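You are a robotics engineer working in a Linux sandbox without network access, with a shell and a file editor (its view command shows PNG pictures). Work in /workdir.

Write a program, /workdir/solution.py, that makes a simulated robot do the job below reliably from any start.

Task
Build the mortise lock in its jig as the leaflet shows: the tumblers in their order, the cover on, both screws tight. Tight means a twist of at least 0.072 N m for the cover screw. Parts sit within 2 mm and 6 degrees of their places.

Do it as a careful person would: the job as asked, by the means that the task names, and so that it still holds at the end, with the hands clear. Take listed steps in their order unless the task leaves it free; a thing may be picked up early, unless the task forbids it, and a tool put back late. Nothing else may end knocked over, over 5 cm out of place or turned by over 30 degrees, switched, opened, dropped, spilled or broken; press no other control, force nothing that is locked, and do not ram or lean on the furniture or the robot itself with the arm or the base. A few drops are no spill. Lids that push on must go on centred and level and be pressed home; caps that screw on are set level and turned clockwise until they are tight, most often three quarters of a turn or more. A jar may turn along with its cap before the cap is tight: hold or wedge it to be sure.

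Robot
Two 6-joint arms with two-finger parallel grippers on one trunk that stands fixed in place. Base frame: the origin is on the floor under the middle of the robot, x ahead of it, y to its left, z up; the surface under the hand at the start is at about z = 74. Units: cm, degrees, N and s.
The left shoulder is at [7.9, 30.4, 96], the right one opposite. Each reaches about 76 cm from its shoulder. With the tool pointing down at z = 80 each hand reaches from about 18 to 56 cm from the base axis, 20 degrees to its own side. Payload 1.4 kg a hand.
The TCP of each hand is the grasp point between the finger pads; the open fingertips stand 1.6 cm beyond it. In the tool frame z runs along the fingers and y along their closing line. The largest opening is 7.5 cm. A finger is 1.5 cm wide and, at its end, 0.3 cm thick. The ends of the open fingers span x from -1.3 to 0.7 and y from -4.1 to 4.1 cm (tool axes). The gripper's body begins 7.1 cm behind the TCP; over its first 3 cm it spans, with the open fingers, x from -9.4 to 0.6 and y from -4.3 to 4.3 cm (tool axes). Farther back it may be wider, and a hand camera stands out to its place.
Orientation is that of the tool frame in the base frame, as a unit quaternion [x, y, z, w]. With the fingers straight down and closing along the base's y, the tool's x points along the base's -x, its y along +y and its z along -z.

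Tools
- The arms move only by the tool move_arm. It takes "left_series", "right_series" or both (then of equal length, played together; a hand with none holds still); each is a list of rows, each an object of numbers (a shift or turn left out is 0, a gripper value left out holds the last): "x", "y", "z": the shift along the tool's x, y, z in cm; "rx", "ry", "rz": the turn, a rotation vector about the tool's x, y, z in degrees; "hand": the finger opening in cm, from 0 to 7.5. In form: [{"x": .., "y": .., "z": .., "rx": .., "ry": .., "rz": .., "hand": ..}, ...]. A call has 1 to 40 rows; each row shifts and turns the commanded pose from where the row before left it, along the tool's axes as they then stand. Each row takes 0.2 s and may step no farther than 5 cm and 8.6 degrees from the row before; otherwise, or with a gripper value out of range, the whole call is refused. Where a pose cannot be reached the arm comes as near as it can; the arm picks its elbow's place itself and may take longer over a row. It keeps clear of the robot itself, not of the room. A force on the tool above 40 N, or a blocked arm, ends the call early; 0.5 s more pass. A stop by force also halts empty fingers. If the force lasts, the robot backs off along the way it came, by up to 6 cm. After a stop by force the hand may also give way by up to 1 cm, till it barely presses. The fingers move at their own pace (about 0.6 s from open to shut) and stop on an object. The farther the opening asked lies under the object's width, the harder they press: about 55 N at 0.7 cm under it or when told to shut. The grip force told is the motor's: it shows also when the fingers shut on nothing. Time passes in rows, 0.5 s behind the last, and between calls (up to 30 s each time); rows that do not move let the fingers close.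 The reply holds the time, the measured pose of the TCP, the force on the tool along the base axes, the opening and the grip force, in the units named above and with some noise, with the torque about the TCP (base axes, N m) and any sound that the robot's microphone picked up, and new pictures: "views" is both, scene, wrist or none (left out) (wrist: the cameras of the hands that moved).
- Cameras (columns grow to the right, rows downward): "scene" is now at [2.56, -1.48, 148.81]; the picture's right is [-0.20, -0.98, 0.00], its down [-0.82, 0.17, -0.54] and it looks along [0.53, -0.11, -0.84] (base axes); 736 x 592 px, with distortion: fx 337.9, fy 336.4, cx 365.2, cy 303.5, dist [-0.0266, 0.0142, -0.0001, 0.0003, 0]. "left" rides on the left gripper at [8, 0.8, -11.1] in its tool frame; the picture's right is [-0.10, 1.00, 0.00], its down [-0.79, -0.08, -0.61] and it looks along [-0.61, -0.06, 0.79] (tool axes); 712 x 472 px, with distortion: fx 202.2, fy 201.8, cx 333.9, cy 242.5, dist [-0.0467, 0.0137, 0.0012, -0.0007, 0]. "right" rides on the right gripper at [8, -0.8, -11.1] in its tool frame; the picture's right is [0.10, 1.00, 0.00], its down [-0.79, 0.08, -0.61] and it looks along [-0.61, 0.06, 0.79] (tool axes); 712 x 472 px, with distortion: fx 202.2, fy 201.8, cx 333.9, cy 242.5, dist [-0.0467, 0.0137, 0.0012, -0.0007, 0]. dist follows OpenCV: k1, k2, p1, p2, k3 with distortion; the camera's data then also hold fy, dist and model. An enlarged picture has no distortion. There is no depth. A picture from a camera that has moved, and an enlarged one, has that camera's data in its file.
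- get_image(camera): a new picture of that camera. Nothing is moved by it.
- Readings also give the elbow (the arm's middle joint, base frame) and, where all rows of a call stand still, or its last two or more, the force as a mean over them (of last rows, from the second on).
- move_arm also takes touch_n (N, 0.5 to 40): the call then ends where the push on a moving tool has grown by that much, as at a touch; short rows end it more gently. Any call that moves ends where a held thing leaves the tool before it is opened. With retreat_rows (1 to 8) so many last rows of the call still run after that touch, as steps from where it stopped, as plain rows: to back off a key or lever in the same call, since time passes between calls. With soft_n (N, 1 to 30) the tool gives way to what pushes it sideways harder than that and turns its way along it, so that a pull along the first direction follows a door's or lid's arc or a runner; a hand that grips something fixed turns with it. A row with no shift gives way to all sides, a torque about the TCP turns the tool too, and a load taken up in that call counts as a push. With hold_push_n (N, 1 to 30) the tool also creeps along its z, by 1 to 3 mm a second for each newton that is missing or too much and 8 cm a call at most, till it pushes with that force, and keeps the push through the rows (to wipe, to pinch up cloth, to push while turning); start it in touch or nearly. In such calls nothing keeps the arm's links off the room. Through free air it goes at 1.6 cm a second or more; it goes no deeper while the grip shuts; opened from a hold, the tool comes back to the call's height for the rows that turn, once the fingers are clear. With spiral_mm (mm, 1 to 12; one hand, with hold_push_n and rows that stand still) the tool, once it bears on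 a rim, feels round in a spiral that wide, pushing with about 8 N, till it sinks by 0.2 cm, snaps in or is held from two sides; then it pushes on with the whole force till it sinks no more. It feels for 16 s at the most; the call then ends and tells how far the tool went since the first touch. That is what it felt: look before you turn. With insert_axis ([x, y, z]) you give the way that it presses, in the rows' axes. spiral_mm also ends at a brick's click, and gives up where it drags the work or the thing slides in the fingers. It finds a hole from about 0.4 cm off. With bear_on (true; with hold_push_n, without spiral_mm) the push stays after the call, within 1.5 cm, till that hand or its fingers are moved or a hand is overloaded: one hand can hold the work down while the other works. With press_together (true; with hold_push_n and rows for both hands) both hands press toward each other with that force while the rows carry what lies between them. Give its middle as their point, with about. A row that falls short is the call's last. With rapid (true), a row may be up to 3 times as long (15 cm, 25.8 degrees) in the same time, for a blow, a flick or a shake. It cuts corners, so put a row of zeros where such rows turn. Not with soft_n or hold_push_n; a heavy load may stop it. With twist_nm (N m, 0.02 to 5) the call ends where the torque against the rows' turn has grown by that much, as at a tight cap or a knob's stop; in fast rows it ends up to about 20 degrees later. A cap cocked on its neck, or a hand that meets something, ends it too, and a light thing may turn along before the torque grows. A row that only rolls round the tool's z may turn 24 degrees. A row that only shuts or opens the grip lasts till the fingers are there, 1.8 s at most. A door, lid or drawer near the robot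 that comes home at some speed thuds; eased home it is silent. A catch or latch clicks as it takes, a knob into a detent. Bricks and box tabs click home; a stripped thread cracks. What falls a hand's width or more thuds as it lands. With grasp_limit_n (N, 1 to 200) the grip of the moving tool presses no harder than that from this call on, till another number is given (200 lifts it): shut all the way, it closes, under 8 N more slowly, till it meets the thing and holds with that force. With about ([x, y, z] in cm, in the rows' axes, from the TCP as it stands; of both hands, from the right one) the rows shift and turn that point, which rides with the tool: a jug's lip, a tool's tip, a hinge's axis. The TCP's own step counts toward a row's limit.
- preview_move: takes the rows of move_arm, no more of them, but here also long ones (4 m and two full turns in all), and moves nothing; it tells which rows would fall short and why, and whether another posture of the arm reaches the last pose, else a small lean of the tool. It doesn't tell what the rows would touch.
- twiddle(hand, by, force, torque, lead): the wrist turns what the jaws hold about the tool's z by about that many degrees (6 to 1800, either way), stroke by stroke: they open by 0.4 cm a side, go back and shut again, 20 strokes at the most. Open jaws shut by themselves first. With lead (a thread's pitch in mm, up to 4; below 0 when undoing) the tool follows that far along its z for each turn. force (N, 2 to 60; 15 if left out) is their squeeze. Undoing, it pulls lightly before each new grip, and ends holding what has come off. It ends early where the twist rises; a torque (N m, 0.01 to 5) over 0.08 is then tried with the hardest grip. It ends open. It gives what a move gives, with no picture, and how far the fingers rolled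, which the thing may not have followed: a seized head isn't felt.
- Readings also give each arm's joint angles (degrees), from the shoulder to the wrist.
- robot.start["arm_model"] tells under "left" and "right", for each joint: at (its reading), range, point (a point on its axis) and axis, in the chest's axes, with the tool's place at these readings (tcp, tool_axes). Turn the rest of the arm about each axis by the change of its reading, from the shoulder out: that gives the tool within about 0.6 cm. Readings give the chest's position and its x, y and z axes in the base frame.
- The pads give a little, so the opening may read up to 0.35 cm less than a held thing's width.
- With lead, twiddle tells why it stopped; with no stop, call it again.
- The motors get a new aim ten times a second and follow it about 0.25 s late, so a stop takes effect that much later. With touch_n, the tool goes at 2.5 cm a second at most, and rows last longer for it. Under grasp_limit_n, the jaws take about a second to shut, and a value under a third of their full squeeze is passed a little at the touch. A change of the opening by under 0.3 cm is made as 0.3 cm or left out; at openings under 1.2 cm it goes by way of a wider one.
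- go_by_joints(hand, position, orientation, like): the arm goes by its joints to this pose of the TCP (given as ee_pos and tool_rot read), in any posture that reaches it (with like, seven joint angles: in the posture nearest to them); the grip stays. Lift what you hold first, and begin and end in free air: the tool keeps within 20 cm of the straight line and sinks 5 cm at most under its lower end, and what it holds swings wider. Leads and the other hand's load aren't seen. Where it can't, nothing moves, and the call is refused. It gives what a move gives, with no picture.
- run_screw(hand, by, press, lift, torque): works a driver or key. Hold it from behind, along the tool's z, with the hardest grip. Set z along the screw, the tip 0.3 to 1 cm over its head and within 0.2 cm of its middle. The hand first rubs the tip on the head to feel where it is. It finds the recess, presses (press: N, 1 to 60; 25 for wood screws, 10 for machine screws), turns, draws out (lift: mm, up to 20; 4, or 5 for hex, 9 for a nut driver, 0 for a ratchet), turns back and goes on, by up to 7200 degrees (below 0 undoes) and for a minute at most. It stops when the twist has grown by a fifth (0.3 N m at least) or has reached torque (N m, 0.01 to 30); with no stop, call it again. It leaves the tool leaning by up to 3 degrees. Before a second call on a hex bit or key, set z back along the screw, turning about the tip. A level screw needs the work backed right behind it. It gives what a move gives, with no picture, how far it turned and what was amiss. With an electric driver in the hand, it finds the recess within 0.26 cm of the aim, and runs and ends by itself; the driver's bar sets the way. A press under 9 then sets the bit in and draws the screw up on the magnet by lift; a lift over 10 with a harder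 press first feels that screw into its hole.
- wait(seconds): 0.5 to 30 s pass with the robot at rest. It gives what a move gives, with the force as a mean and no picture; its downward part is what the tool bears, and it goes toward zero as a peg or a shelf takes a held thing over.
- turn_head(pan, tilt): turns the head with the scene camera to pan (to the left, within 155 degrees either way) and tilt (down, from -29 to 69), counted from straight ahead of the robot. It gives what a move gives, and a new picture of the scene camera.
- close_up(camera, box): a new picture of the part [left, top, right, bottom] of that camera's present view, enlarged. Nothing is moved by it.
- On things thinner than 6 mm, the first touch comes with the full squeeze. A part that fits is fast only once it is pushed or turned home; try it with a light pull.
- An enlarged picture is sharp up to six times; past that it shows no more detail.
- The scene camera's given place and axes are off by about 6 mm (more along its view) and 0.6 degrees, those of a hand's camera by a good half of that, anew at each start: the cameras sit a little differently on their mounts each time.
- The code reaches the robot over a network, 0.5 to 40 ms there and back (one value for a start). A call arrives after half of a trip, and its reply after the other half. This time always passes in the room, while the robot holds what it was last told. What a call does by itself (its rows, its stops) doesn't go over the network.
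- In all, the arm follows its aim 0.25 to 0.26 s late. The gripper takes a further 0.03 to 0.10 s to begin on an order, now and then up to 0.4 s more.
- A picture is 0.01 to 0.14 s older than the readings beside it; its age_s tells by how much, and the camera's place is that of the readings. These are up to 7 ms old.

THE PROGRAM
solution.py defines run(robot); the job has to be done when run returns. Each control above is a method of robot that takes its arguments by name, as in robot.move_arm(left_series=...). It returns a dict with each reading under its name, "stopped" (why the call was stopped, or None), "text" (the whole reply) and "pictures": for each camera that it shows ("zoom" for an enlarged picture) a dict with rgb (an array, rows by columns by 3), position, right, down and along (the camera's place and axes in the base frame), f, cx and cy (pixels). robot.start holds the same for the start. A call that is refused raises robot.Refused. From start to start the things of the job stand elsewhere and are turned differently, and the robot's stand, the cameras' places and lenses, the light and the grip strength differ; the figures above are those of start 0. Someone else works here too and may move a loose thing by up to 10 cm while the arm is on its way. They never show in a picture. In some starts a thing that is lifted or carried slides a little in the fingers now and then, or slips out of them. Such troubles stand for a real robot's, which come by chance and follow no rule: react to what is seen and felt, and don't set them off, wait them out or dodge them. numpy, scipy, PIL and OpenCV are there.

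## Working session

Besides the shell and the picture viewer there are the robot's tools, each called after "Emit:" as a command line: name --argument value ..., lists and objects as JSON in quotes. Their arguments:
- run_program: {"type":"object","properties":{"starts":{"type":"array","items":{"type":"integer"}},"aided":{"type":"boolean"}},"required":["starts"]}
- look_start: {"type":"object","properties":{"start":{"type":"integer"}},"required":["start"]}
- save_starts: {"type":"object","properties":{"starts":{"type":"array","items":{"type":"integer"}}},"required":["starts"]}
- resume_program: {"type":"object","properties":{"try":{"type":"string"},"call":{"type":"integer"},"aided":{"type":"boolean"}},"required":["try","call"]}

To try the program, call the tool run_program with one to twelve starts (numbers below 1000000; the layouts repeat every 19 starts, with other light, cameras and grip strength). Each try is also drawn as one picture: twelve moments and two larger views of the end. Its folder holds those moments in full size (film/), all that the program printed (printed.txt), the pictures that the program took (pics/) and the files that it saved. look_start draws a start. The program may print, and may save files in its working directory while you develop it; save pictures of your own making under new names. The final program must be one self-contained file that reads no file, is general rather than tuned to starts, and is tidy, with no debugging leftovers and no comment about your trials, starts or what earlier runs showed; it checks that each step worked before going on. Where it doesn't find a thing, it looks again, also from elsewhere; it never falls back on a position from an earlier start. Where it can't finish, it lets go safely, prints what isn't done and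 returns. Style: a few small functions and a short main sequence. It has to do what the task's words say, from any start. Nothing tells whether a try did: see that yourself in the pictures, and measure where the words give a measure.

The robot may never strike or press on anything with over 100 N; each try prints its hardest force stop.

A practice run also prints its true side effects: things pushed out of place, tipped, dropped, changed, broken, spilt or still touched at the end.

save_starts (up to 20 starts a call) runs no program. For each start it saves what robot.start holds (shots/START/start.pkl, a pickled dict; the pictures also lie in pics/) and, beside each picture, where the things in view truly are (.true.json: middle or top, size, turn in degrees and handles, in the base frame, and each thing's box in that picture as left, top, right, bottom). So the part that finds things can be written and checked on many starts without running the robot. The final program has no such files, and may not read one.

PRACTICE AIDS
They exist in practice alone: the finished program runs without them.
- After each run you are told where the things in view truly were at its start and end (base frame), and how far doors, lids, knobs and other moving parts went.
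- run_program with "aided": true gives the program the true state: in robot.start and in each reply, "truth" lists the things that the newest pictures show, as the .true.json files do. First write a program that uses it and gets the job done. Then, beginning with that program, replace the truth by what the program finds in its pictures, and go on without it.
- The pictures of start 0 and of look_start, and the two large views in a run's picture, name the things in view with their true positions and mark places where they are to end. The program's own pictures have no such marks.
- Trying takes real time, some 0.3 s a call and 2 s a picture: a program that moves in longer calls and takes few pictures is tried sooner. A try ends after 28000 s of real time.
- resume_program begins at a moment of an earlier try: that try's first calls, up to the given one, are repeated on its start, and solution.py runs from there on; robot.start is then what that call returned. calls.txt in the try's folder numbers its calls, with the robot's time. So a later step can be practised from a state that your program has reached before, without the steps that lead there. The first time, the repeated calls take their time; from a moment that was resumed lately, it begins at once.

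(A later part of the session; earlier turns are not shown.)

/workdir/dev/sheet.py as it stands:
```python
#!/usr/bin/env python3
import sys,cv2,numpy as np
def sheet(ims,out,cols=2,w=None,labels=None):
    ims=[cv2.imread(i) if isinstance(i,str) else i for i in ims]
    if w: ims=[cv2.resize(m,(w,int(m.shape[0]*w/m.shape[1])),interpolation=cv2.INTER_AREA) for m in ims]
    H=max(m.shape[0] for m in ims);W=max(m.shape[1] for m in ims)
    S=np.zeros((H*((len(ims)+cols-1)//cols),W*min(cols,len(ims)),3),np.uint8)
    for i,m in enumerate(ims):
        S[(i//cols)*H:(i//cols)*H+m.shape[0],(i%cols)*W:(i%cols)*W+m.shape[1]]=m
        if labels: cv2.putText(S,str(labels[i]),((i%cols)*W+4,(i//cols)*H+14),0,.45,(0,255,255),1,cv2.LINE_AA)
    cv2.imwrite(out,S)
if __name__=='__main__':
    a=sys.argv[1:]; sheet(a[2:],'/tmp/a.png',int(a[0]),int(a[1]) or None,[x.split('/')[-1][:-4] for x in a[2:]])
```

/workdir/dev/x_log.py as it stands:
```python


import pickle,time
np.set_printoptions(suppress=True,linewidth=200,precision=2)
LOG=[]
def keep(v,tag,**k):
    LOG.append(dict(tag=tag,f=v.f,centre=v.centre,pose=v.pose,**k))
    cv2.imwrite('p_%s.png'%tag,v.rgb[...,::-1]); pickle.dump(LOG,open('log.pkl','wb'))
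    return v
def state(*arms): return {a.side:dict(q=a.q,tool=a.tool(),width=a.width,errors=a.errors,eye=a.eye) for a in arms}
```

```bash
cd /workdir/dev; ls; wc -l v_*.py x_log.py tools.py; cat v_geom.py
```

```text
alld.py
an1.py
ba0.pkl
ba0.py
base0.py
cal.py
cal7.pkl
case.pkl
case2.pkl
case2.py
case_fit.py
driver.pkl
driver.py
finger.pkl
finger.py
k10.pkl
kin0.py
mk.py
parts.pkl
parts.py
rect.py
refine.py
sheet.py
t1.py
t2.py
t3.py
t_a.py
t_arm.py
t_col.py
t_det.py
tools.py
v_arm.py
v_case.py
v_chain.py
v_geom.py
v_kit.py
v_parts.py
v_scene.py
x11.py
x13.py
x14.py
x16.py
x17.py
x_log.py
  146 v_arm.py
   37 v_case.py
   74 v_chain.py
  355 v_geom.py
   52 v_kit.py
   63 v_parts.py
  148 v_scene.py
   10 x_log.py
   65 tools.py
  950 total
from functools import cached_property
from itertools import product

import cv2
import numpy as np
from numpy.linalg import inv
from scipy.optimize import least_squares
from scipy.spatial import ConvexHull
from scipy.spatial.transform import Rotation


# ---------------------------------------------------------------- poses (4 x 4 matrices, cm and degrees)

def shift(x=0.0, y=0.0, z=0.0):
    T = np.eye(4)
    T[:3, 3] = x, y, z
    return T


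def turn(x=0.0, y=0.0, z=0.0):
    T = np.eye(4)
    T[:3, :3] = cv2.Rodrigues(np.radians([x, y, z]).astype(float))[0]
    return T


def apply(T, points):
    return np.asarray(points, float) @ T[:3, :3].T + T[:3, 3]


def carry(T, balls):
    """Balls (x, y, z, radius) under each of a stack of poses."""
    points = balls[..., :3] @ T[..., :3, :3].swapaxes(-1, -2) + T[..., None, :3, 3]
    return np.concatenate([points, np.broadcast_to(balls[..., 3:4], (*points.shape[:-1], 1))], -1)


def rotvec(T):
    return Rotation.from_matrix(T[..., :3, :3]).as_rotvec(degrees=True)


def as_pose(six):
    return shift(*six[:3]) @ turn(*six[3:])


def as_six(T):
    return np.concatenate([T[..., :3, 3], rotvec(T)], -1)


def yaw_of(T):
    return np.degrees(np.arctan2(T[1, 0] - T[0, 1], T[0, 0] + T[1, 1]))


def wrap(angle):
    return (angle + 180) % 360 - 180


def norm(v):
    return float(np.linalg.norm(v))


# ---------------------------------------------------------------- shapes made of convex pieces

def box(x0, x1, y0, y1, z0, z1):
    return np.array([(x, y, z) for x in (x0, x1) for y in (y0, y1) for z in (z0, z1)], float)


def lathe(x, y, *rings, sides=24):
    """Upright round body through rings given as (radius, z)."""
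    a = np.arange(sides) * 2 * np.pi / sides
    return np.vstack([np.c_[x + r * np.cos(a), y + r * np.sin(a), np.full(sides, z)] for r, z in rings])


def disc(x, y, r, z0, z1, sides=24):
    return lathe(x, y, (r, z0), (r, z1), sides=sides)


def rod(*rings, sides=16):
    """Round body along x through rings given as (radius, x)."""
    return lathe(0, 0, *rings, sides=sides)[:, [2, 0, 1]]


def plate(outline, z0, z1):
    return np.array([(x, y, z) for x, y in outline for z in (z0, z1)], float)


def hull(points):
    """Face planes of a convex piece, and its edges with the normals to either side."""
    h = ConvexHull(points)
    ends, normals = [], []
    for i, (corners, others) in enumerate(zip(h.simplices, h.neighbors)):
        for k, j in enumerate(others):
            if i < j and h.equations[i, :3] @ h.equations[j, :3] < 0.9999:
                ends.append(np.delete(corners, k))
                normals.append((h.equations[i, :3], h.equations[j, :3]))
    return np.unique(h.equations.round(6), axis=0), np.array(ends), np.array(normals)


def ray_span(planes, points, eye):
    """The stretch of each sight line, from the point (0) to the eye (1), that lies inside a convex piece."""
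    height = points @ planes[:, :3].T + planes[:, 3]
    slope = planes[:, :3] @ eye + planes[:, 3] - height
    t = -height / np.where(np.abs(slope) < 1e-9, 1e-9, slope)
    return np.where(slope < 0, t, 0).max(1).clip(0), np.where(slope >= 0, t, 1).min(1).clip(None, 1)


class Shape:
    """A rigid thing. Each piece is a cloud of corner points, or a tuple of such a cloud and the holes in it.

    colours names each piece's colour; the last name also goes for the remaining pieces.
    """

    def __init__(self, *pieces, colours='grey'):
        self.colours = (colours.split() + colours.split()[-1:] * len(pieces))[:len(pieces)]
        self.pieces, self.clouds = [], []
        corners, ends, normals, hollow = [], [], [], []
        for piece in pieces:
            clouds = piece if isinstance(piece, tuple) else (piece,)
            self.clouds.append(clouds)
            self.pieces.append([])
            for k, cloud in enumerate(clouds):
                planes, e, n = hull(cloud)
                self.pieces[-1].append(planes)
                ends.append(e + sum(map(len, corners)))
                normals.append(n)
                hollow += [k > 0] * len(e)
                corners.append(cloud)
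        self.corners, self.ends, self.normals = np.vstack(corners), np.vstack(ends), np.vstack(normals)
        self.hollow = np.array(hollow)
        self.crease = (self.normals[:, 0] * self.normals[:, 1]).sum(1) < 0.85
        self.middle = (self.corners.min(0) + self.corners.max(0)) / 2
        self.radius = np.linalg.norm(self.corners - self.middle, axis=1).max()

    def hides(self, points, eye, slack=0.03):
        """Which points (in the shape's frame) the shape hides from the eye."""
        hidden = np.zeros(len(points), bool)
        sight = eye - points
        reach = np.linalg.norm(sight, axis=1)
        sight /= reach[:, None]
        for (body, *holes), (cloud, *_) in zip(self.pieces, self.clouds):
            middle = cloud.mean(0)
            near = np.linalg.norm(np.cross(middle - points, sight), axis=1) < np.linalg.norm(cloud - middle, axis=1).max()
            i = np.flatnonzero(near & ~hidden)
            if len(i):
                a, b = ray_span(body, points[i], eye)
                inside = (b - a).clip(0)
                for hole in holes:
                    c, d = ray_span(hole, points[i], eye)
                    inside -= (np.minimum(b, d) - np.maximum(a, c)).clip(0)
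                hidden[i] = inside * reach[i] > slack
        return hidden

    def gaps(self, points, reach):
        """At least how far points (in the shape's frame) are from the shape, up to reach; negative inside it."""
        gap = np.full(len(points), float(reach))
        near = np.flatnonzero(np.linalg.norm(points - self.middle, axis=1) < self.radius + reach)
        for (planes, *_), (cloud, *_) in zip(self.pieces, self.clouds):
            i = near[((points[near] > cloud.min(0) - reach) & (points[near] < cloud.max(0) + reach)).all(1)]
            gap[i] = np.minimum(gap[i], (points[i] @ planes[:, :3].T + planes[:, 3]).max(1))
        return gap

    def samples(self, eye, spacing):
        """Places on the edges that face the eye: corner numbers and the fraction between them."""
        a, b = self.corners[self.ends[:, 0]], self.corners[self.ends[:, 1]]
        facing = np.einsum('ekj,ej->ek', self.normals, eye - a) > 0
        shown = np.where(self.hollow, self.crease, (facing[:, 0] != facing[:, 1]) | self.crease & facing[:, 0])
        total = np.r_[0, np.cumsum(np.linalg.norm(b - a, axis=1) * shown)]
        along = np.arange(spacing / 2, total[-1], spacing)
        e = np.searchsorted(total, along) - 1
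        return self.ends[e], ((along - total[e]) / (total[e + 1] - total[e]))[:, None]

    def edges(self, eye, spacing):
        """Visible edge points and their directions."""
        ends, t = self.samples(eye, spacing)
        a, b = self.corners[ends[:, 0]], self.corners[ends[:, 1]]
        points = a + t * (b - a)
        seen = ~self.hides(points, eye)
        return points[seen], ((b - a) / np.linalg.norm(b - a, axis=1)[:, None])[seen]


def clearance(items, balls, reach=3.0):
    """For each set of balls (x, y, z, radius), its least gap to the placed shapes, up to reach."""
    flat = balls.reshape(-1, 4)
    gap = np.full(len(flat), reach)
    for (shape, T), chosen in product(items, (flat[:, 3] == 0, flat[:, 3] > 0)):
        radii = flat[chosen, 3]
        gap[chosen] = np.minimum(gap[chosen], shape.gaps(apply(inv(T), flat[chosen, :3]), reach + radii.max(initial=0)) - radii)
    return gap.reshape(balls.shape[:-1]).min(-1)


# ---------------------------------------------------------------- pictures and edge fitting

# log(red / green) and log(blue / green) of the colours on the bench
HUES = dict(mat=(-0.49, -0.25), blue=(-0.4, 0.47), grey=(0, 0), green=(-1.0, -0.62), red=(0.9, -0.1), gold=(0.15, -0.6))


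class View:
    """An undistorted picture with its camera's pose."""

    def __init__(self, picture, pose=None):
        self.rgb = np.ascontiguousarray(picture['rgb'])
        self.f, self.centre = picture['f'], np.array([picture['cx'], picture['cy']])
        self.size = np.array(self.rgb.shape[1::-1])
        self.pose = camera_pose(picture) if pose is None else pose

    @cached_property
    def smooth(self):
        return cv2.GaussianBlur(np.sqrt(self.rgb.astype(np.float32) + 12) * 16, (0, 0), 0.9)

    @cached_property
    def colours(self):
        """A mask for each colour's name. Glare passes for gold too, and grey takes in all from black to white."""
        rgb = cv2.GaussianBlur(self.rgb, (0, 0), 0.8)
        log, light = np.log(rgb + np.float32(8)), rgb.max(2)
        u, v = log[..., 0] - log[..., 1], log[..., 2] - log[..., 1]
        nearest = np.argmin([(u - a) ** 2 + (v - b) ** 2 for a, b in HUES.values()], 0)
        masks = {name: nearest == k for k, name in enumerate(HUES)}
        grey = masks['grey'] | (light < 28) & (nearest < 2)
        return dict(masks, grey=grey, black=grey & (light < 85), dark=grey & (light < 150), steel=grey & (light > 70),
                    white=grey & (light > 130), gold=masks['gold'] | grey & (light > 200) & (v < -0.12), ground=nearest < 2)

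    def pixels(self, points):
        v = apply(inv(self.pose), points)
        return v[..., :2] / np.maximum(v[..., 2:], 0.1) * self.f + self.centre

    def sight(self, pixels):
        flat = (np.asarray(pixels, float) - self.centre) / self.f
        return np.concatenate([flat, np.ones_like(flat[..., :1])], -1) @ self.pose[:3, :3].T

    def on_level(self, pixels, z):
        ray = self.sight(pixels)
        return self.pose[:3, 3] + ray * (z - self.pose[2, 3]) / ray[..., 2:]

    def holds(self, pixels, margin=3):
        return ((pixels > margin) & (pixels < self.size - 1 - margin)).all(-1)

    def scale(self, point):
        """Pixels per cm at a point."""
        return self.f / max(apply(inv(self.pose), point)[2], 1.0)

    def steps(self, pixels, normals, reach):
        """Strength of the colour step at each whole offset along the normals."""
        offsets = np.arange(-reach - 1, reach + 2)
        line = pixels[:, None] + offsets[None, :, None] * normals[:, None]
        across = normals[:, None, ::-1] * [1, -1]
        profile = sum(cv2.remap(self.smooth, (line + k * across).astype(np.float32), None, cv2.INTER_LINEAR,
                                borderMode=cv2.BORDER_REPLICATE) for k in (-2, 0, 2)) / 3
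        return np.linalg.norm(profile[:, 2:] - profile[:, :-2], axis=2) / 2


def camera_pose(picture):
    T = shift(*picture['position'])
    T[:3, :3] = Rotation.from_matrix(np.c_[picture['right'], picture['down'], picture['along']]).as_matrix()
    return T


def image_normals(view, points, directions):
    pixels = view.pixels(points)
    tangent = view.pixels(points + 0.01 * directions) - pixels
    return pixels, tangent[:, ::-1] * [1, -1] / (np.linalg.norm(tangent, axis=1)[:, None] + 1e-9)


def edge_candidates(view, pixels, normals, reach, keep=5):
    """Offsets and strengths of the clearest picture edges across each model edge point."""
    step = view.steps(pixels, normals, reach)
    left, mid, right = step[:, :-2], step[:, 1:-1], step[:, 2:]
    offset = np.arange(1 - reach, reach) + (0.5 * (right - left) / np.maximum(2 * mid - left - right, 1e-6)).clip(-1, 1)
    strength = ((mid >= left) & (mid > right)) * mid ** 2 / (mid ** 2 + 25) * mid ** 0.25 / 2
    best = np.argsort(-strength, axis=1)[:, :keep]
    return np.take_along_axis(offset, best, 1), np.take_along_axis(strength, best, 1)


def visible_edges(view, items, blockers=(), spacing=5):
    """Edge points and directions (base frame) of placed shapes that the view shows past the blockers."""
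    eye, points, directions = view.pose[:3, 3], [], []
    for shape, T in items:
        P, D = shape.edges(apply(inv(T), eye), spacing / view.scale(apply(T, shape.middle)))
        P, D = apply(T, P), D @ T[:3, :3].T
        seen = view.holds(view.pixels(P))
        for other, U in [*items, *blockers]:
            if other is not shape or U is not T:
                seen[seen] = ~other.hides(apply(inv(U), P[seen]), apply(inv(U), eye))
        points.append(P[seen])
        directions.append(D[seen])
    return np.vstack(points), np.vstack(directions)


def edge_field(view, shrink):
    """Direction of the picture's edges, as doubled angles weighted by a saturating strength."""
    small = cv2.resize(view.smooth, None, fx=1 / shrink, fy=1 / shrink, interpolation=cv2.INTER_AREA)
    gx, gy = cv2.Sobel(small, -1, 1, 0) / 8, cv2.Sobel(small, -1, 0, 1) / 8
    xx, yy, xy = (gx * gx).sum(2), (gy * gy).sum(2), (gx * gy).sum(2)
    return cv2.GaussianBlur(np.dstack([xx - yy, 2 * xy]) / (xx + yy + 30)[..., None], (0, 0), 0.8)


def slide_match(field, shrink, pixels, normals, reach):
    """The best shift (pixels) of edge points over an edge field, and how well they then agree."""
    spots = np.round((pixels + 0.5) / shrink - 0.5).astype(int)
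    low, r = spots.min(0), int(reach / shrink) + 1
    width, height = spots.max(0) - low + 1
    stamp = np.zeros((height, width, 2), np.float32)
    np.add.at(stamp, (spots[:, 1] - low[1], spots[:, 0] - low[0]),
              np.c_[normals[:, 0] ** 2 - normals[:, 1] ** 2, 2 * normals[:, 0] * normals[:, 1]])
    area = cv2.warpAffine(field, np.array([[1.0, 0, r - low[0]], [0, 1, r - low[1]]]), (width + 2 * r, height + 2 * r),
                          flags=cv2.INTER_NEAREST)
    _, best, _, at = cv2.minMaxLoc(cv2.matchTemplate(area, stamp, cv2.TM_CCORR))
    return (np.array(at) - r) * shrink, best / len(pixels)


def search(view, items, reach, blockers=(), rolls=(0,), zooms=(1,)):
    """A rigid shift (base frame) that lays placed shapes onto the picture, within reach cm across the view."""
    P, D = visible_edges(view, items, blockers, 4)
    if len(P) < 12:
        return np.eye(4), 0.0
    middle, eye = P.mean(0), view.pose[:3, 3]
    scale, sight = view.scale(middle), (middle - eye) / norm(middle - eye)
    shrink = int(np.clip(round(scale / 22), 2, 4))
    field, best = edge_field(view, shrink), (-1, None)
    for roll in rolls:
        for zoom in zooms:
            M = shift(*(eye + (middle - eye) / zoom)) @ turn(*(sight * roll)) @ shift(*-middle)
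            offset, score = slide_match(field, shrink, *image_normals(view, apply(M, P), D @ M[:3, :3].T), reach * scale)
            best = max(best, (score, shift(*view.pose[:3, :2] @ offset / scale / zoom) @ M), key=lambda b: b[0])
    return best[1], best[0]


def fit(views, items, frame, slack, spread=4.0, blockers=(), expected=None):
    """Move placed shapes as one until their edges lie on the pictures' edges, starting about spread pixels off.

    slack is how far (three shifts, three turns, along the axes of frame) they may be from where they are
    expected. Returns the move (base frame), how well their edges are found (0 to 1), and the fit's covariance.
    """
    M, stiffness = np.eye(4), np.diag(1 / np.square(slack))
    expected = frame if expected is None else expected
    for wide, narrow in (spread, spread / 2), (spread / 2, 1.2), (1.5, 1.0):
        F, J, offset, strength = M @ frame, [], [], []
        for view in views:
            P, D = visible_edges(view, [(shape, M @ T) for shape, T in items], blockers)
            if len(P):
                pixels, normals = image_normals(view, P, D)
                G = np.stack([((view.pixels(P + axis * 1e-3) - pixels) * normals).sum(1) * 1e3 for axis in F[:3, :3].T], 1)
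                J.append(np.c_[G, np.radians(np.cross(apply(inv(F), P), G))])
                o, s = edge_candidates(view, pixels, normals, int(2.5 * wide + 3))
                offset.append(o)
                strength.append(s)
        if sum(map(len, J)) < 12:
            return M, 0.0, np.linalg.inv(stiffness)
        J, offset, strength, x = np.vstack(J), np.vstack(offset), np.vstack(strength), np.zeros(6)
        pull = stiffness @ as_six(inv(expected) @ F)
        for sigma in np.geomspace(wide, narrow, 14):
            like = strength * np.exp(-0.5 * ((offset - (J @ x)[:, None]) / sigma) ** 2)
            total = like.sum(1)
            w = total / (total + 0.35) / (1 + sigma) ** 2
            A = J.T @ (J * w[:, None]) + stiffness
            x = np.linalg.solve(A, J.T @ (w * (like * offset).sum(1) / (total + 1e-9)) - pull)
        M = F @ as_pose(x) @ inv(frame)
    return M, float(np.mean(total / (total + 0.1))), np.linalg.inv(A)
```

```bash
cd /workdir/dev; cat v_case.py v_parts.py v_chain.py
```

```text
# ---------------------------------------------------------------- the lock
# The lock's frame lies in the middle of the case's floor: x to the back wall, y to the latch end, z up.

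def rounded(x0, x1, y0, y1, r):
    middles = (x1 - r, y1 - r), (x0 + r, y1 - r), (x0 + r, y0 + r), (x1 - r, y0 + r)
    return [(x + r * np.cos(a), y + r * np.sin(a))
            for k, (x, y) in enumerate(middles) for a in np.linspace(k, k + 1, 4) * np.pi / 2]


def pocket(x, y, a, b, wall):
    return box(x - a - wall, x + a + wall, y - b - wall, y + b + wall, 0, 0.4), box(x - a, x + a, y - b, y + b, 0, 0.4)


def pin(x, y, r, height):
    return lathe(x, y, (r, 0), (r, height - 0.7 * r), (0.62 * r, height), sides=16)


SCREW_HOLES = (-3.8, 7.9), (3.8, -7.9)
CASE = Shape(
    box(-5.2, 4.9, -8.8, 8.8, -0.25, 0), box(4.65, 4.9, -8.8, 8.8, 0, 1.6),
    box(-4.9, 4.9, 8.55, 8.8, 0, 1.6), box(-4.9, 4.9, -8.8, -8.55, 0, 1.6),
    *[box(-4.9, -4.65, a, b, 0, 1.6) for a, b in ((-8.8, -6.35), (-2.85, 4.55), (7.05, 8.8))],
    *[box(-5.2, -4.9, a, b, -0.25, 1.83) for a, b in ((-11.8, -6.35), (-2.85, 4.55), (7.05, 11.8))],
    pocket(-2.7, 2.2, 1.45, 0.95, 0.2), pocket(-1.2, -7.4, 1.05, 0.55, 0.17),
    (disc(1, 1.6, 1.2, 0, 0.25), disc(1, 1.6, 0.86, 0, 0.25)),
    *[box(0.2, 1.15, y - 0.3, y + 0.3, 0, 0.7) for y in (5.1, 6.5)],
    *[box(2.2, 4.2, y - 0.15, y + 0.15, 0, 0.35) for y in (5.0, 6.6)],
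    *[(disc(x, y, 0.55, 0, 1.62), disc(x, y, 0.23, 0.5, 1.62)) for x, y in SCREW_HOLES],
    pin(3.7, 7.8, 0.3, 2.25), pin(2.2, -4.6, 0.3, 2.25), pin(3.4, -1.2, 0.3, 1.6), pin(-2.4, -1, 0.3, 1.6),
    *[pin(x, y, 0.145, 0.75) for x, y in ((-2.95, -2.2), (-1.85, -2.2), (2.85, 0.8), (3.95, 0.8))])
JIG = Shape(
    plate(rounded(-6.2, 6.2, -13.2, 13.2, 0.5), -1.05, -0.27),
    *[disc(x, y, 0.38, -0.27, -0.07, 8) for x in (-2.5, 5) for y in (-11.8, 11.8)], box(4.97, 5.77, -9.67, 9.67, -0.27, 0.5),
    *[box(-4, 5.77, s * 8.88, s * 9.67, -0.27, 0.5) for s in (-1, 1)],
    *[box(-6.02, -5.27, s * 8, s * 11.6, -0.27, 0.53) for s in (-1, 1)], colours='grey ' * 5 + 'blue')

TABLE, BOARD, FLOOR = 74.0, 74.5, 75.05  # heights of the mat, the blue boards and the case's floor


def sticker(x0, x1, y0, y1, z):
    return box(x0, x1, y0, y1, z, z + 0.002)


def tumbler(neck, colour):
    outline = [(x, s * y) for x, y in ((-4.4, 0.6), (-4, 1.1), (-2, 1.1), (0, 0.8), (0.4, 0.69), (0.69, 0.4), (0.8, 0))
               for s in (-1, 1)]
    z = 0.278, 0.28
    return Shape((plate(outline, *z), disc(0, 0, 0.335, *z, 16), box(-3.73, -2.98, -0.365, 0.365, *z),
                  box(-2.98, -2.5, neck - 0.15, neck + 0.15, *z), box(-2.5, -1.8, -0.6, 0.6, *z)), colours=colour)


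SWITCH = Shape(box(-1, 1, -0.5, 0.5, 0, 1.3), box(-0.8, -0.4, -0.2, 0.2, 1.3, 1.43), colours='green red')
MOTOR = Shape(plate(rounded(-0.2, 1.4, -0.9, 0.9, 0.15), 0, 1.3), plate(rounded(-1.4, -0.2, -0.89, 0.89, 0.22), 0, 1.16),
              disc(0.8, 0, 0.3, 1.3, 1.42, 12), sticker(-1.15, -0.45, -0.6, 0.6, 1.16), colours='steel black gold white')
LATCH = Shape(np.array([(x, y, z) for y in (-1.2, 1.2) for x, z in ((0, 0), (0, 1.45), (-2.18, 1.45), (-3.3, 0.2), (-3.3, 0))]),
              box(0, 4.41, -0.345, 0.345, 0, 0.64), box(4.41, 4.8, -1, 1, 0, 1.35), colours='gold grey')
SPRING = Shape(rod((0.6, -1.4), (0.6, 1.4)) + [0, 0, 0.6], colours='dark')
FOLLOWER = Shape(disc(0, 0, 1.135, 0.6, 1.85), disc(0, 0, 0.8, 0, 0.6),
                 (lathe(0, 0, (0.8, 1.85), (0.8, 2.11), (0.715, 2.2)), box(-0.5, 0.5, -0.5, 0.5, 2.19, 2.2)),
                 plate([(-0.48, 1), (0.48, 1), (0.215, 3.58), (-0.215, 3.58)], 1.13, 1.65), colours='gold')
CAM = Shape((disc(0, 0, 0.8, 0, 1.43), disc(0, 0, 0.335, 0, 1.43, 12)), box(-0.33, 0.33, -1.8, -0.7, 0, 0.61), colours='red')
ROCKER = Shape((disc(0, 0, 0.745, 0, 1.43), disc(0, 0, 0.335, 0, 1.43, 12)),
               plate([(-0.33, 0.65), (0.33, 0.65), (0.3, 2.71), (0, 3), (-0.3, 2.71)], 0, 0.5), colours='dark')
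DEADBOLT = Shape(box(-3.4, 0, -1.7, 1.7, 0, 1.47), box(1.61, 2.11, -0.25, 0.25, 0.27, 1.45),
                 (box(0, 6.4, -1.5, 1.5, 0.268, 0.27), box(4.86, 5.88, -0.33, 0.33, 0.268, 0.27)))
COVER = Shape((plate(rounded(-4.88, 4.9, -8.8, 8.8, 0.33), 0.198, 0.2),
               *[disc(x, y, r, 0.198, 0.2, 12) for (x, y), r in zip([*SCREW_HOLES, (3.7, 7.8), (2.2, -4.6)], (0.3, 0.3, 0.34, 0.34))]),
              (disc(1, 1.6, 1.34, 0.2, 1.39), disc(1, 1.6, 0.835, 0.2, 1.39)), sticker(-3.42, -1.01, -6.02, -1, 0.2),
              colours='grey grey white')
SCREW = Shape(lathe(0, 0, (0.17, 0), (0.24, 0.08), (0.24, 1.25), sides=12), lathe(0, 0, (0.46, 1.25), (0.46, 1.57), (0.3, 1.8), sides=12))
RACK_BLOCK = Shape(box(-3.5, 3.5, -13.7, 5.3, -7, 0), colours='gold')
LOCK = Shape(*JIG.clouds[:1], *CASE.clouds, *JIG.clouds[1:], colours=' '.join(JIG.colours[:1] + CASE.colours + JIG.colours[1:]))
STAND = Shape(box(-20, 16, -41.5, 41.5, 86.5, 90.5))

# The driver's frame lies in its top, the rack's in the mouth of the driver's hole.
DRIVER = Shape(np.vstack([plate(rounded(-2.1, 2.1, -2.1, 2.1, 0.6), -10.3, -0.45), plate(rounded(-1.7, 1.7, -1.7, 1.7, 0.25), -10.75, 0)]),
               lathe(0, 0, (1.43, -10.75), (1.43, -12.6), (0.65, -13.4)), disc(0, 0, 0.33, -19, -13.4, 12),
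               box(-3.05, 2.05, -0.38, 0.38, -12.18, -11.34), *[box(-1.3, 1.3, y, y + 0.002, -9.38, -2.97) for y in (-2.102, 2.1)],
               colours='red black grey red black')
RACK = Shape((box(-3.5, 3.5, -13.7, 5.3, -7, 0), disc(0, 0, 0.52, -6, 0, 12)),
             lathe(0, -8.2, (1, 2.3), (1.6, 10), (1.16, 12.5), sides=12), colours='gold')
LEAFLET, LEAFLET_FOOT = (Shape(apply(turn(y=31), box(0, 0.3, -21, 21, 0, height)) + [0, 0, 0.2]) for height in (30, 5))

# The gripper, in the tool frame. A finger is given by cuts (z, x0, x1, y0, y1); its y counts from its pad.
FINGER_CUTS = np.array([(-5, -9.4, 0.45, 0.3, 2.4), (-3, -6, 0.44, 0.11, 1.54), (-1.14, -3.3, 0.44, 0.05, 0.76), (1.6, -0.72, 0.4, 0.01, 0.28)])
FINGERS = [Shape(*[np.vstack([box(*cut[1:], cut[0], cut[0])[::2] for cut in FINGER_CUTS[k:k + 2]]) * [1, s, 1] for k in range(3)])
           for s in (1, -1)]
PALM = Shape(box(-9.6, 0.5, -4.5, 4.5, -8.2, -5), disc(-4.4, 0, 3.2, -27, -8.2, 8))
CAMERA = Shape(np.vstack([box(7, 9.8, -2, 2, -13.1, -10.3), box(-2, -1, -1, 1, -13, -11)]))
PINCH = shift(-0.15, 0, 1.3)

# For keeping clear of things the gripper is a set of balls (x, y, z, radius, share of the opening).
BALLS = np.array([
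    *[(x, s * y, z, 0, s / 2) for z in (1.6, 1.3, 1, 0.7, 0.3, -0.3, -1.14, -2, -3, -4, -5)
      for x0, x1, *ys in [[np.interp(z, FINGER_CUTS[:, 0], column) for column in FINGER_CUTS.T[1:]]]
      for x, y, s in product(np.linspace(x0, x1, 5), ys, (1, -1))],
    *[(x, y, -6.6, 1.9, 0) for x, y in product((-8.3, -5.8, -3.3, -0.8), (-3.3, 0, 3.3))],
    *[(-4.4, 0, z, 3.6, 0) for z in (-10, -14, -18, -22, -25)], (4, 0, -12, 1.2, 0), (8.4, -0.8, -11.7, 1.7, 0), (8.4, 0.8, -11.7, 1.7, 0)])


# ---------------------------------------------------------------- kinematics

DOWN = turn(y=180)


def tool_pose(point, yaw, tilt):
    """The tool with a level closing line, its camera behind it as it heads along yaw, its tip tilted forward."""
    return shift(*point) @ turn(z=yaw) @ turn(y=-tilt) @ DOWN


class Chain:
    """An arm's six joints. Every method takes stacks of joint angles or poses as well."""

    def __init__(self, model, chest):
        limits, points, axes = (np.delete(np.array(model[key], float), 2, 0) for key in ('range', 'point', 'axis'))
        self.sense = np.where([1, 0, 0, 0, 1, 1], np.sign(axes[0, 2]), 1)
        self.at = self.angles(model['at'])
        self.low, self.high = np.r_[-110, limits[1:, 0] + [5, 28, 5, 5, 5]], np.r_[110, limits[1:, 1] - 5]
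        self.points, self.axes = points + chest, axes * (self.sense / np.linalg.norm(axes, axis=1))[:, None]
        self.tool = shift(*(np.array(model['tcp']) + chest))
        self.tool[:3, :3] = Rotation.from_matrix(np.array(model['tool_axes']).T).as_matrix()
        self.twists = np.zeros((6, 4, 4))
        self.twists[:, :3, :3] = np.cross(np.eye(3), self.axes[:, None])
        self.twists[:, :3, 3] = np.cross(self.points, self.axes)

    def angles(self, reading):
        """Joint readings, counted the same way round on both arms."""
        middle = np.array([0, 0, 0, 0, 90, 0])
        return middle + self.sense * (np.delete(reading, 2) - middle)

    def links(self, q):
        a = np.radians(q - self.at)[..., None, None]
        M = np.eye(4) + np.sin(a) * self.twists + (1 - np.cos(a)) * (self.twists @ self.twists)
        for i in range(1, 6):
            M[..., i, :, :] = M[..., i - 1, :, :] @ M[..., i, :, :]
        return M

    def pose(self, q):
        return self.links(q)[..., 5, :, :] @ self.tool

    def joints(self, q):
        """The tool's pose, and each joint's axis and a point on it."""
        M = self.links(q)
        axes, points = ((M[..., :3, :3] @ v[..., None])[..., 0] for v in (self.axes, self.points))
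        return M[..., 5, :, :] @ self.tool, axes, points + M[..., :3, 3]

    def torques(self, q):
        """Roughly what the arm's own weight puts on each joint, in N m."""
        T, axes, p = self.joints(q)
        hand = (T @ [-3.5, 0, -11, 1])[..., None, :3]
        middles = np.concatenate([p[..., :1, :], (p[..., 1:4, :] + p[..., 2:5, :]) / 2, p[..., 5:, :], hand], -2)
        masses = np.triu(np.tile([0, 1.4, 1.0, 0.45, 0.4, 0.75], (6, 1)))
        levers = masses @ middles - masses.sum(1)[:, None] * p
        return (axes * np.cross(levers, [0, 0, -0.0981])).sum(-1)

    def solve(self, T, q=None):
        """Joint angles (near q, if given) that give the pose; NaN where it is out of reach."""
        if q is None:
            away = (T @ [-4.4, 0, -16.6, 1])[..., :2] - self.points[0, :2]
            heading = np.degrees(np.arctan2(away[..., 1], away[..., 0]))
            roll = wrap(heading - np.degrees(np.arctan2(-T[..., 0, 1], T[..., 1, 1])))
            q = np.stack(np.broadcast_arrays(heading, 35.0, 95.0, 40.0, 90.0, roll), -1)
        weight = np.array([1, 1, 1, 0.35, 0.35, 0.35])
        for _ in range(24):
            U, axes, points = self.joints(q)
            miss = np.concatenate([(T - U)[..., :3, 3], rotvec(T @ inv(U))], -1) * weight
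            if np.abs(miss).max() < 0.001:
                break
            J = np.concatenate([np.radians(np.cross(axes, U[..., None, :3, 3] - points)), axes], -1) * weight
            step = np.linalg.solve(J @ J.swapaxes(-1, -2) + 1e-4 * np.eye(6), J @ miss[..., None])[..., 0]
            q = np.clip(q + step / np.maximum(1, np.abs(step).max(-1, keepdims=True) / 25), self.low, self.high)
        return np.where(np.abs(miss).max(-1, keepdims=True) < 0.01, q, np.nan)
```

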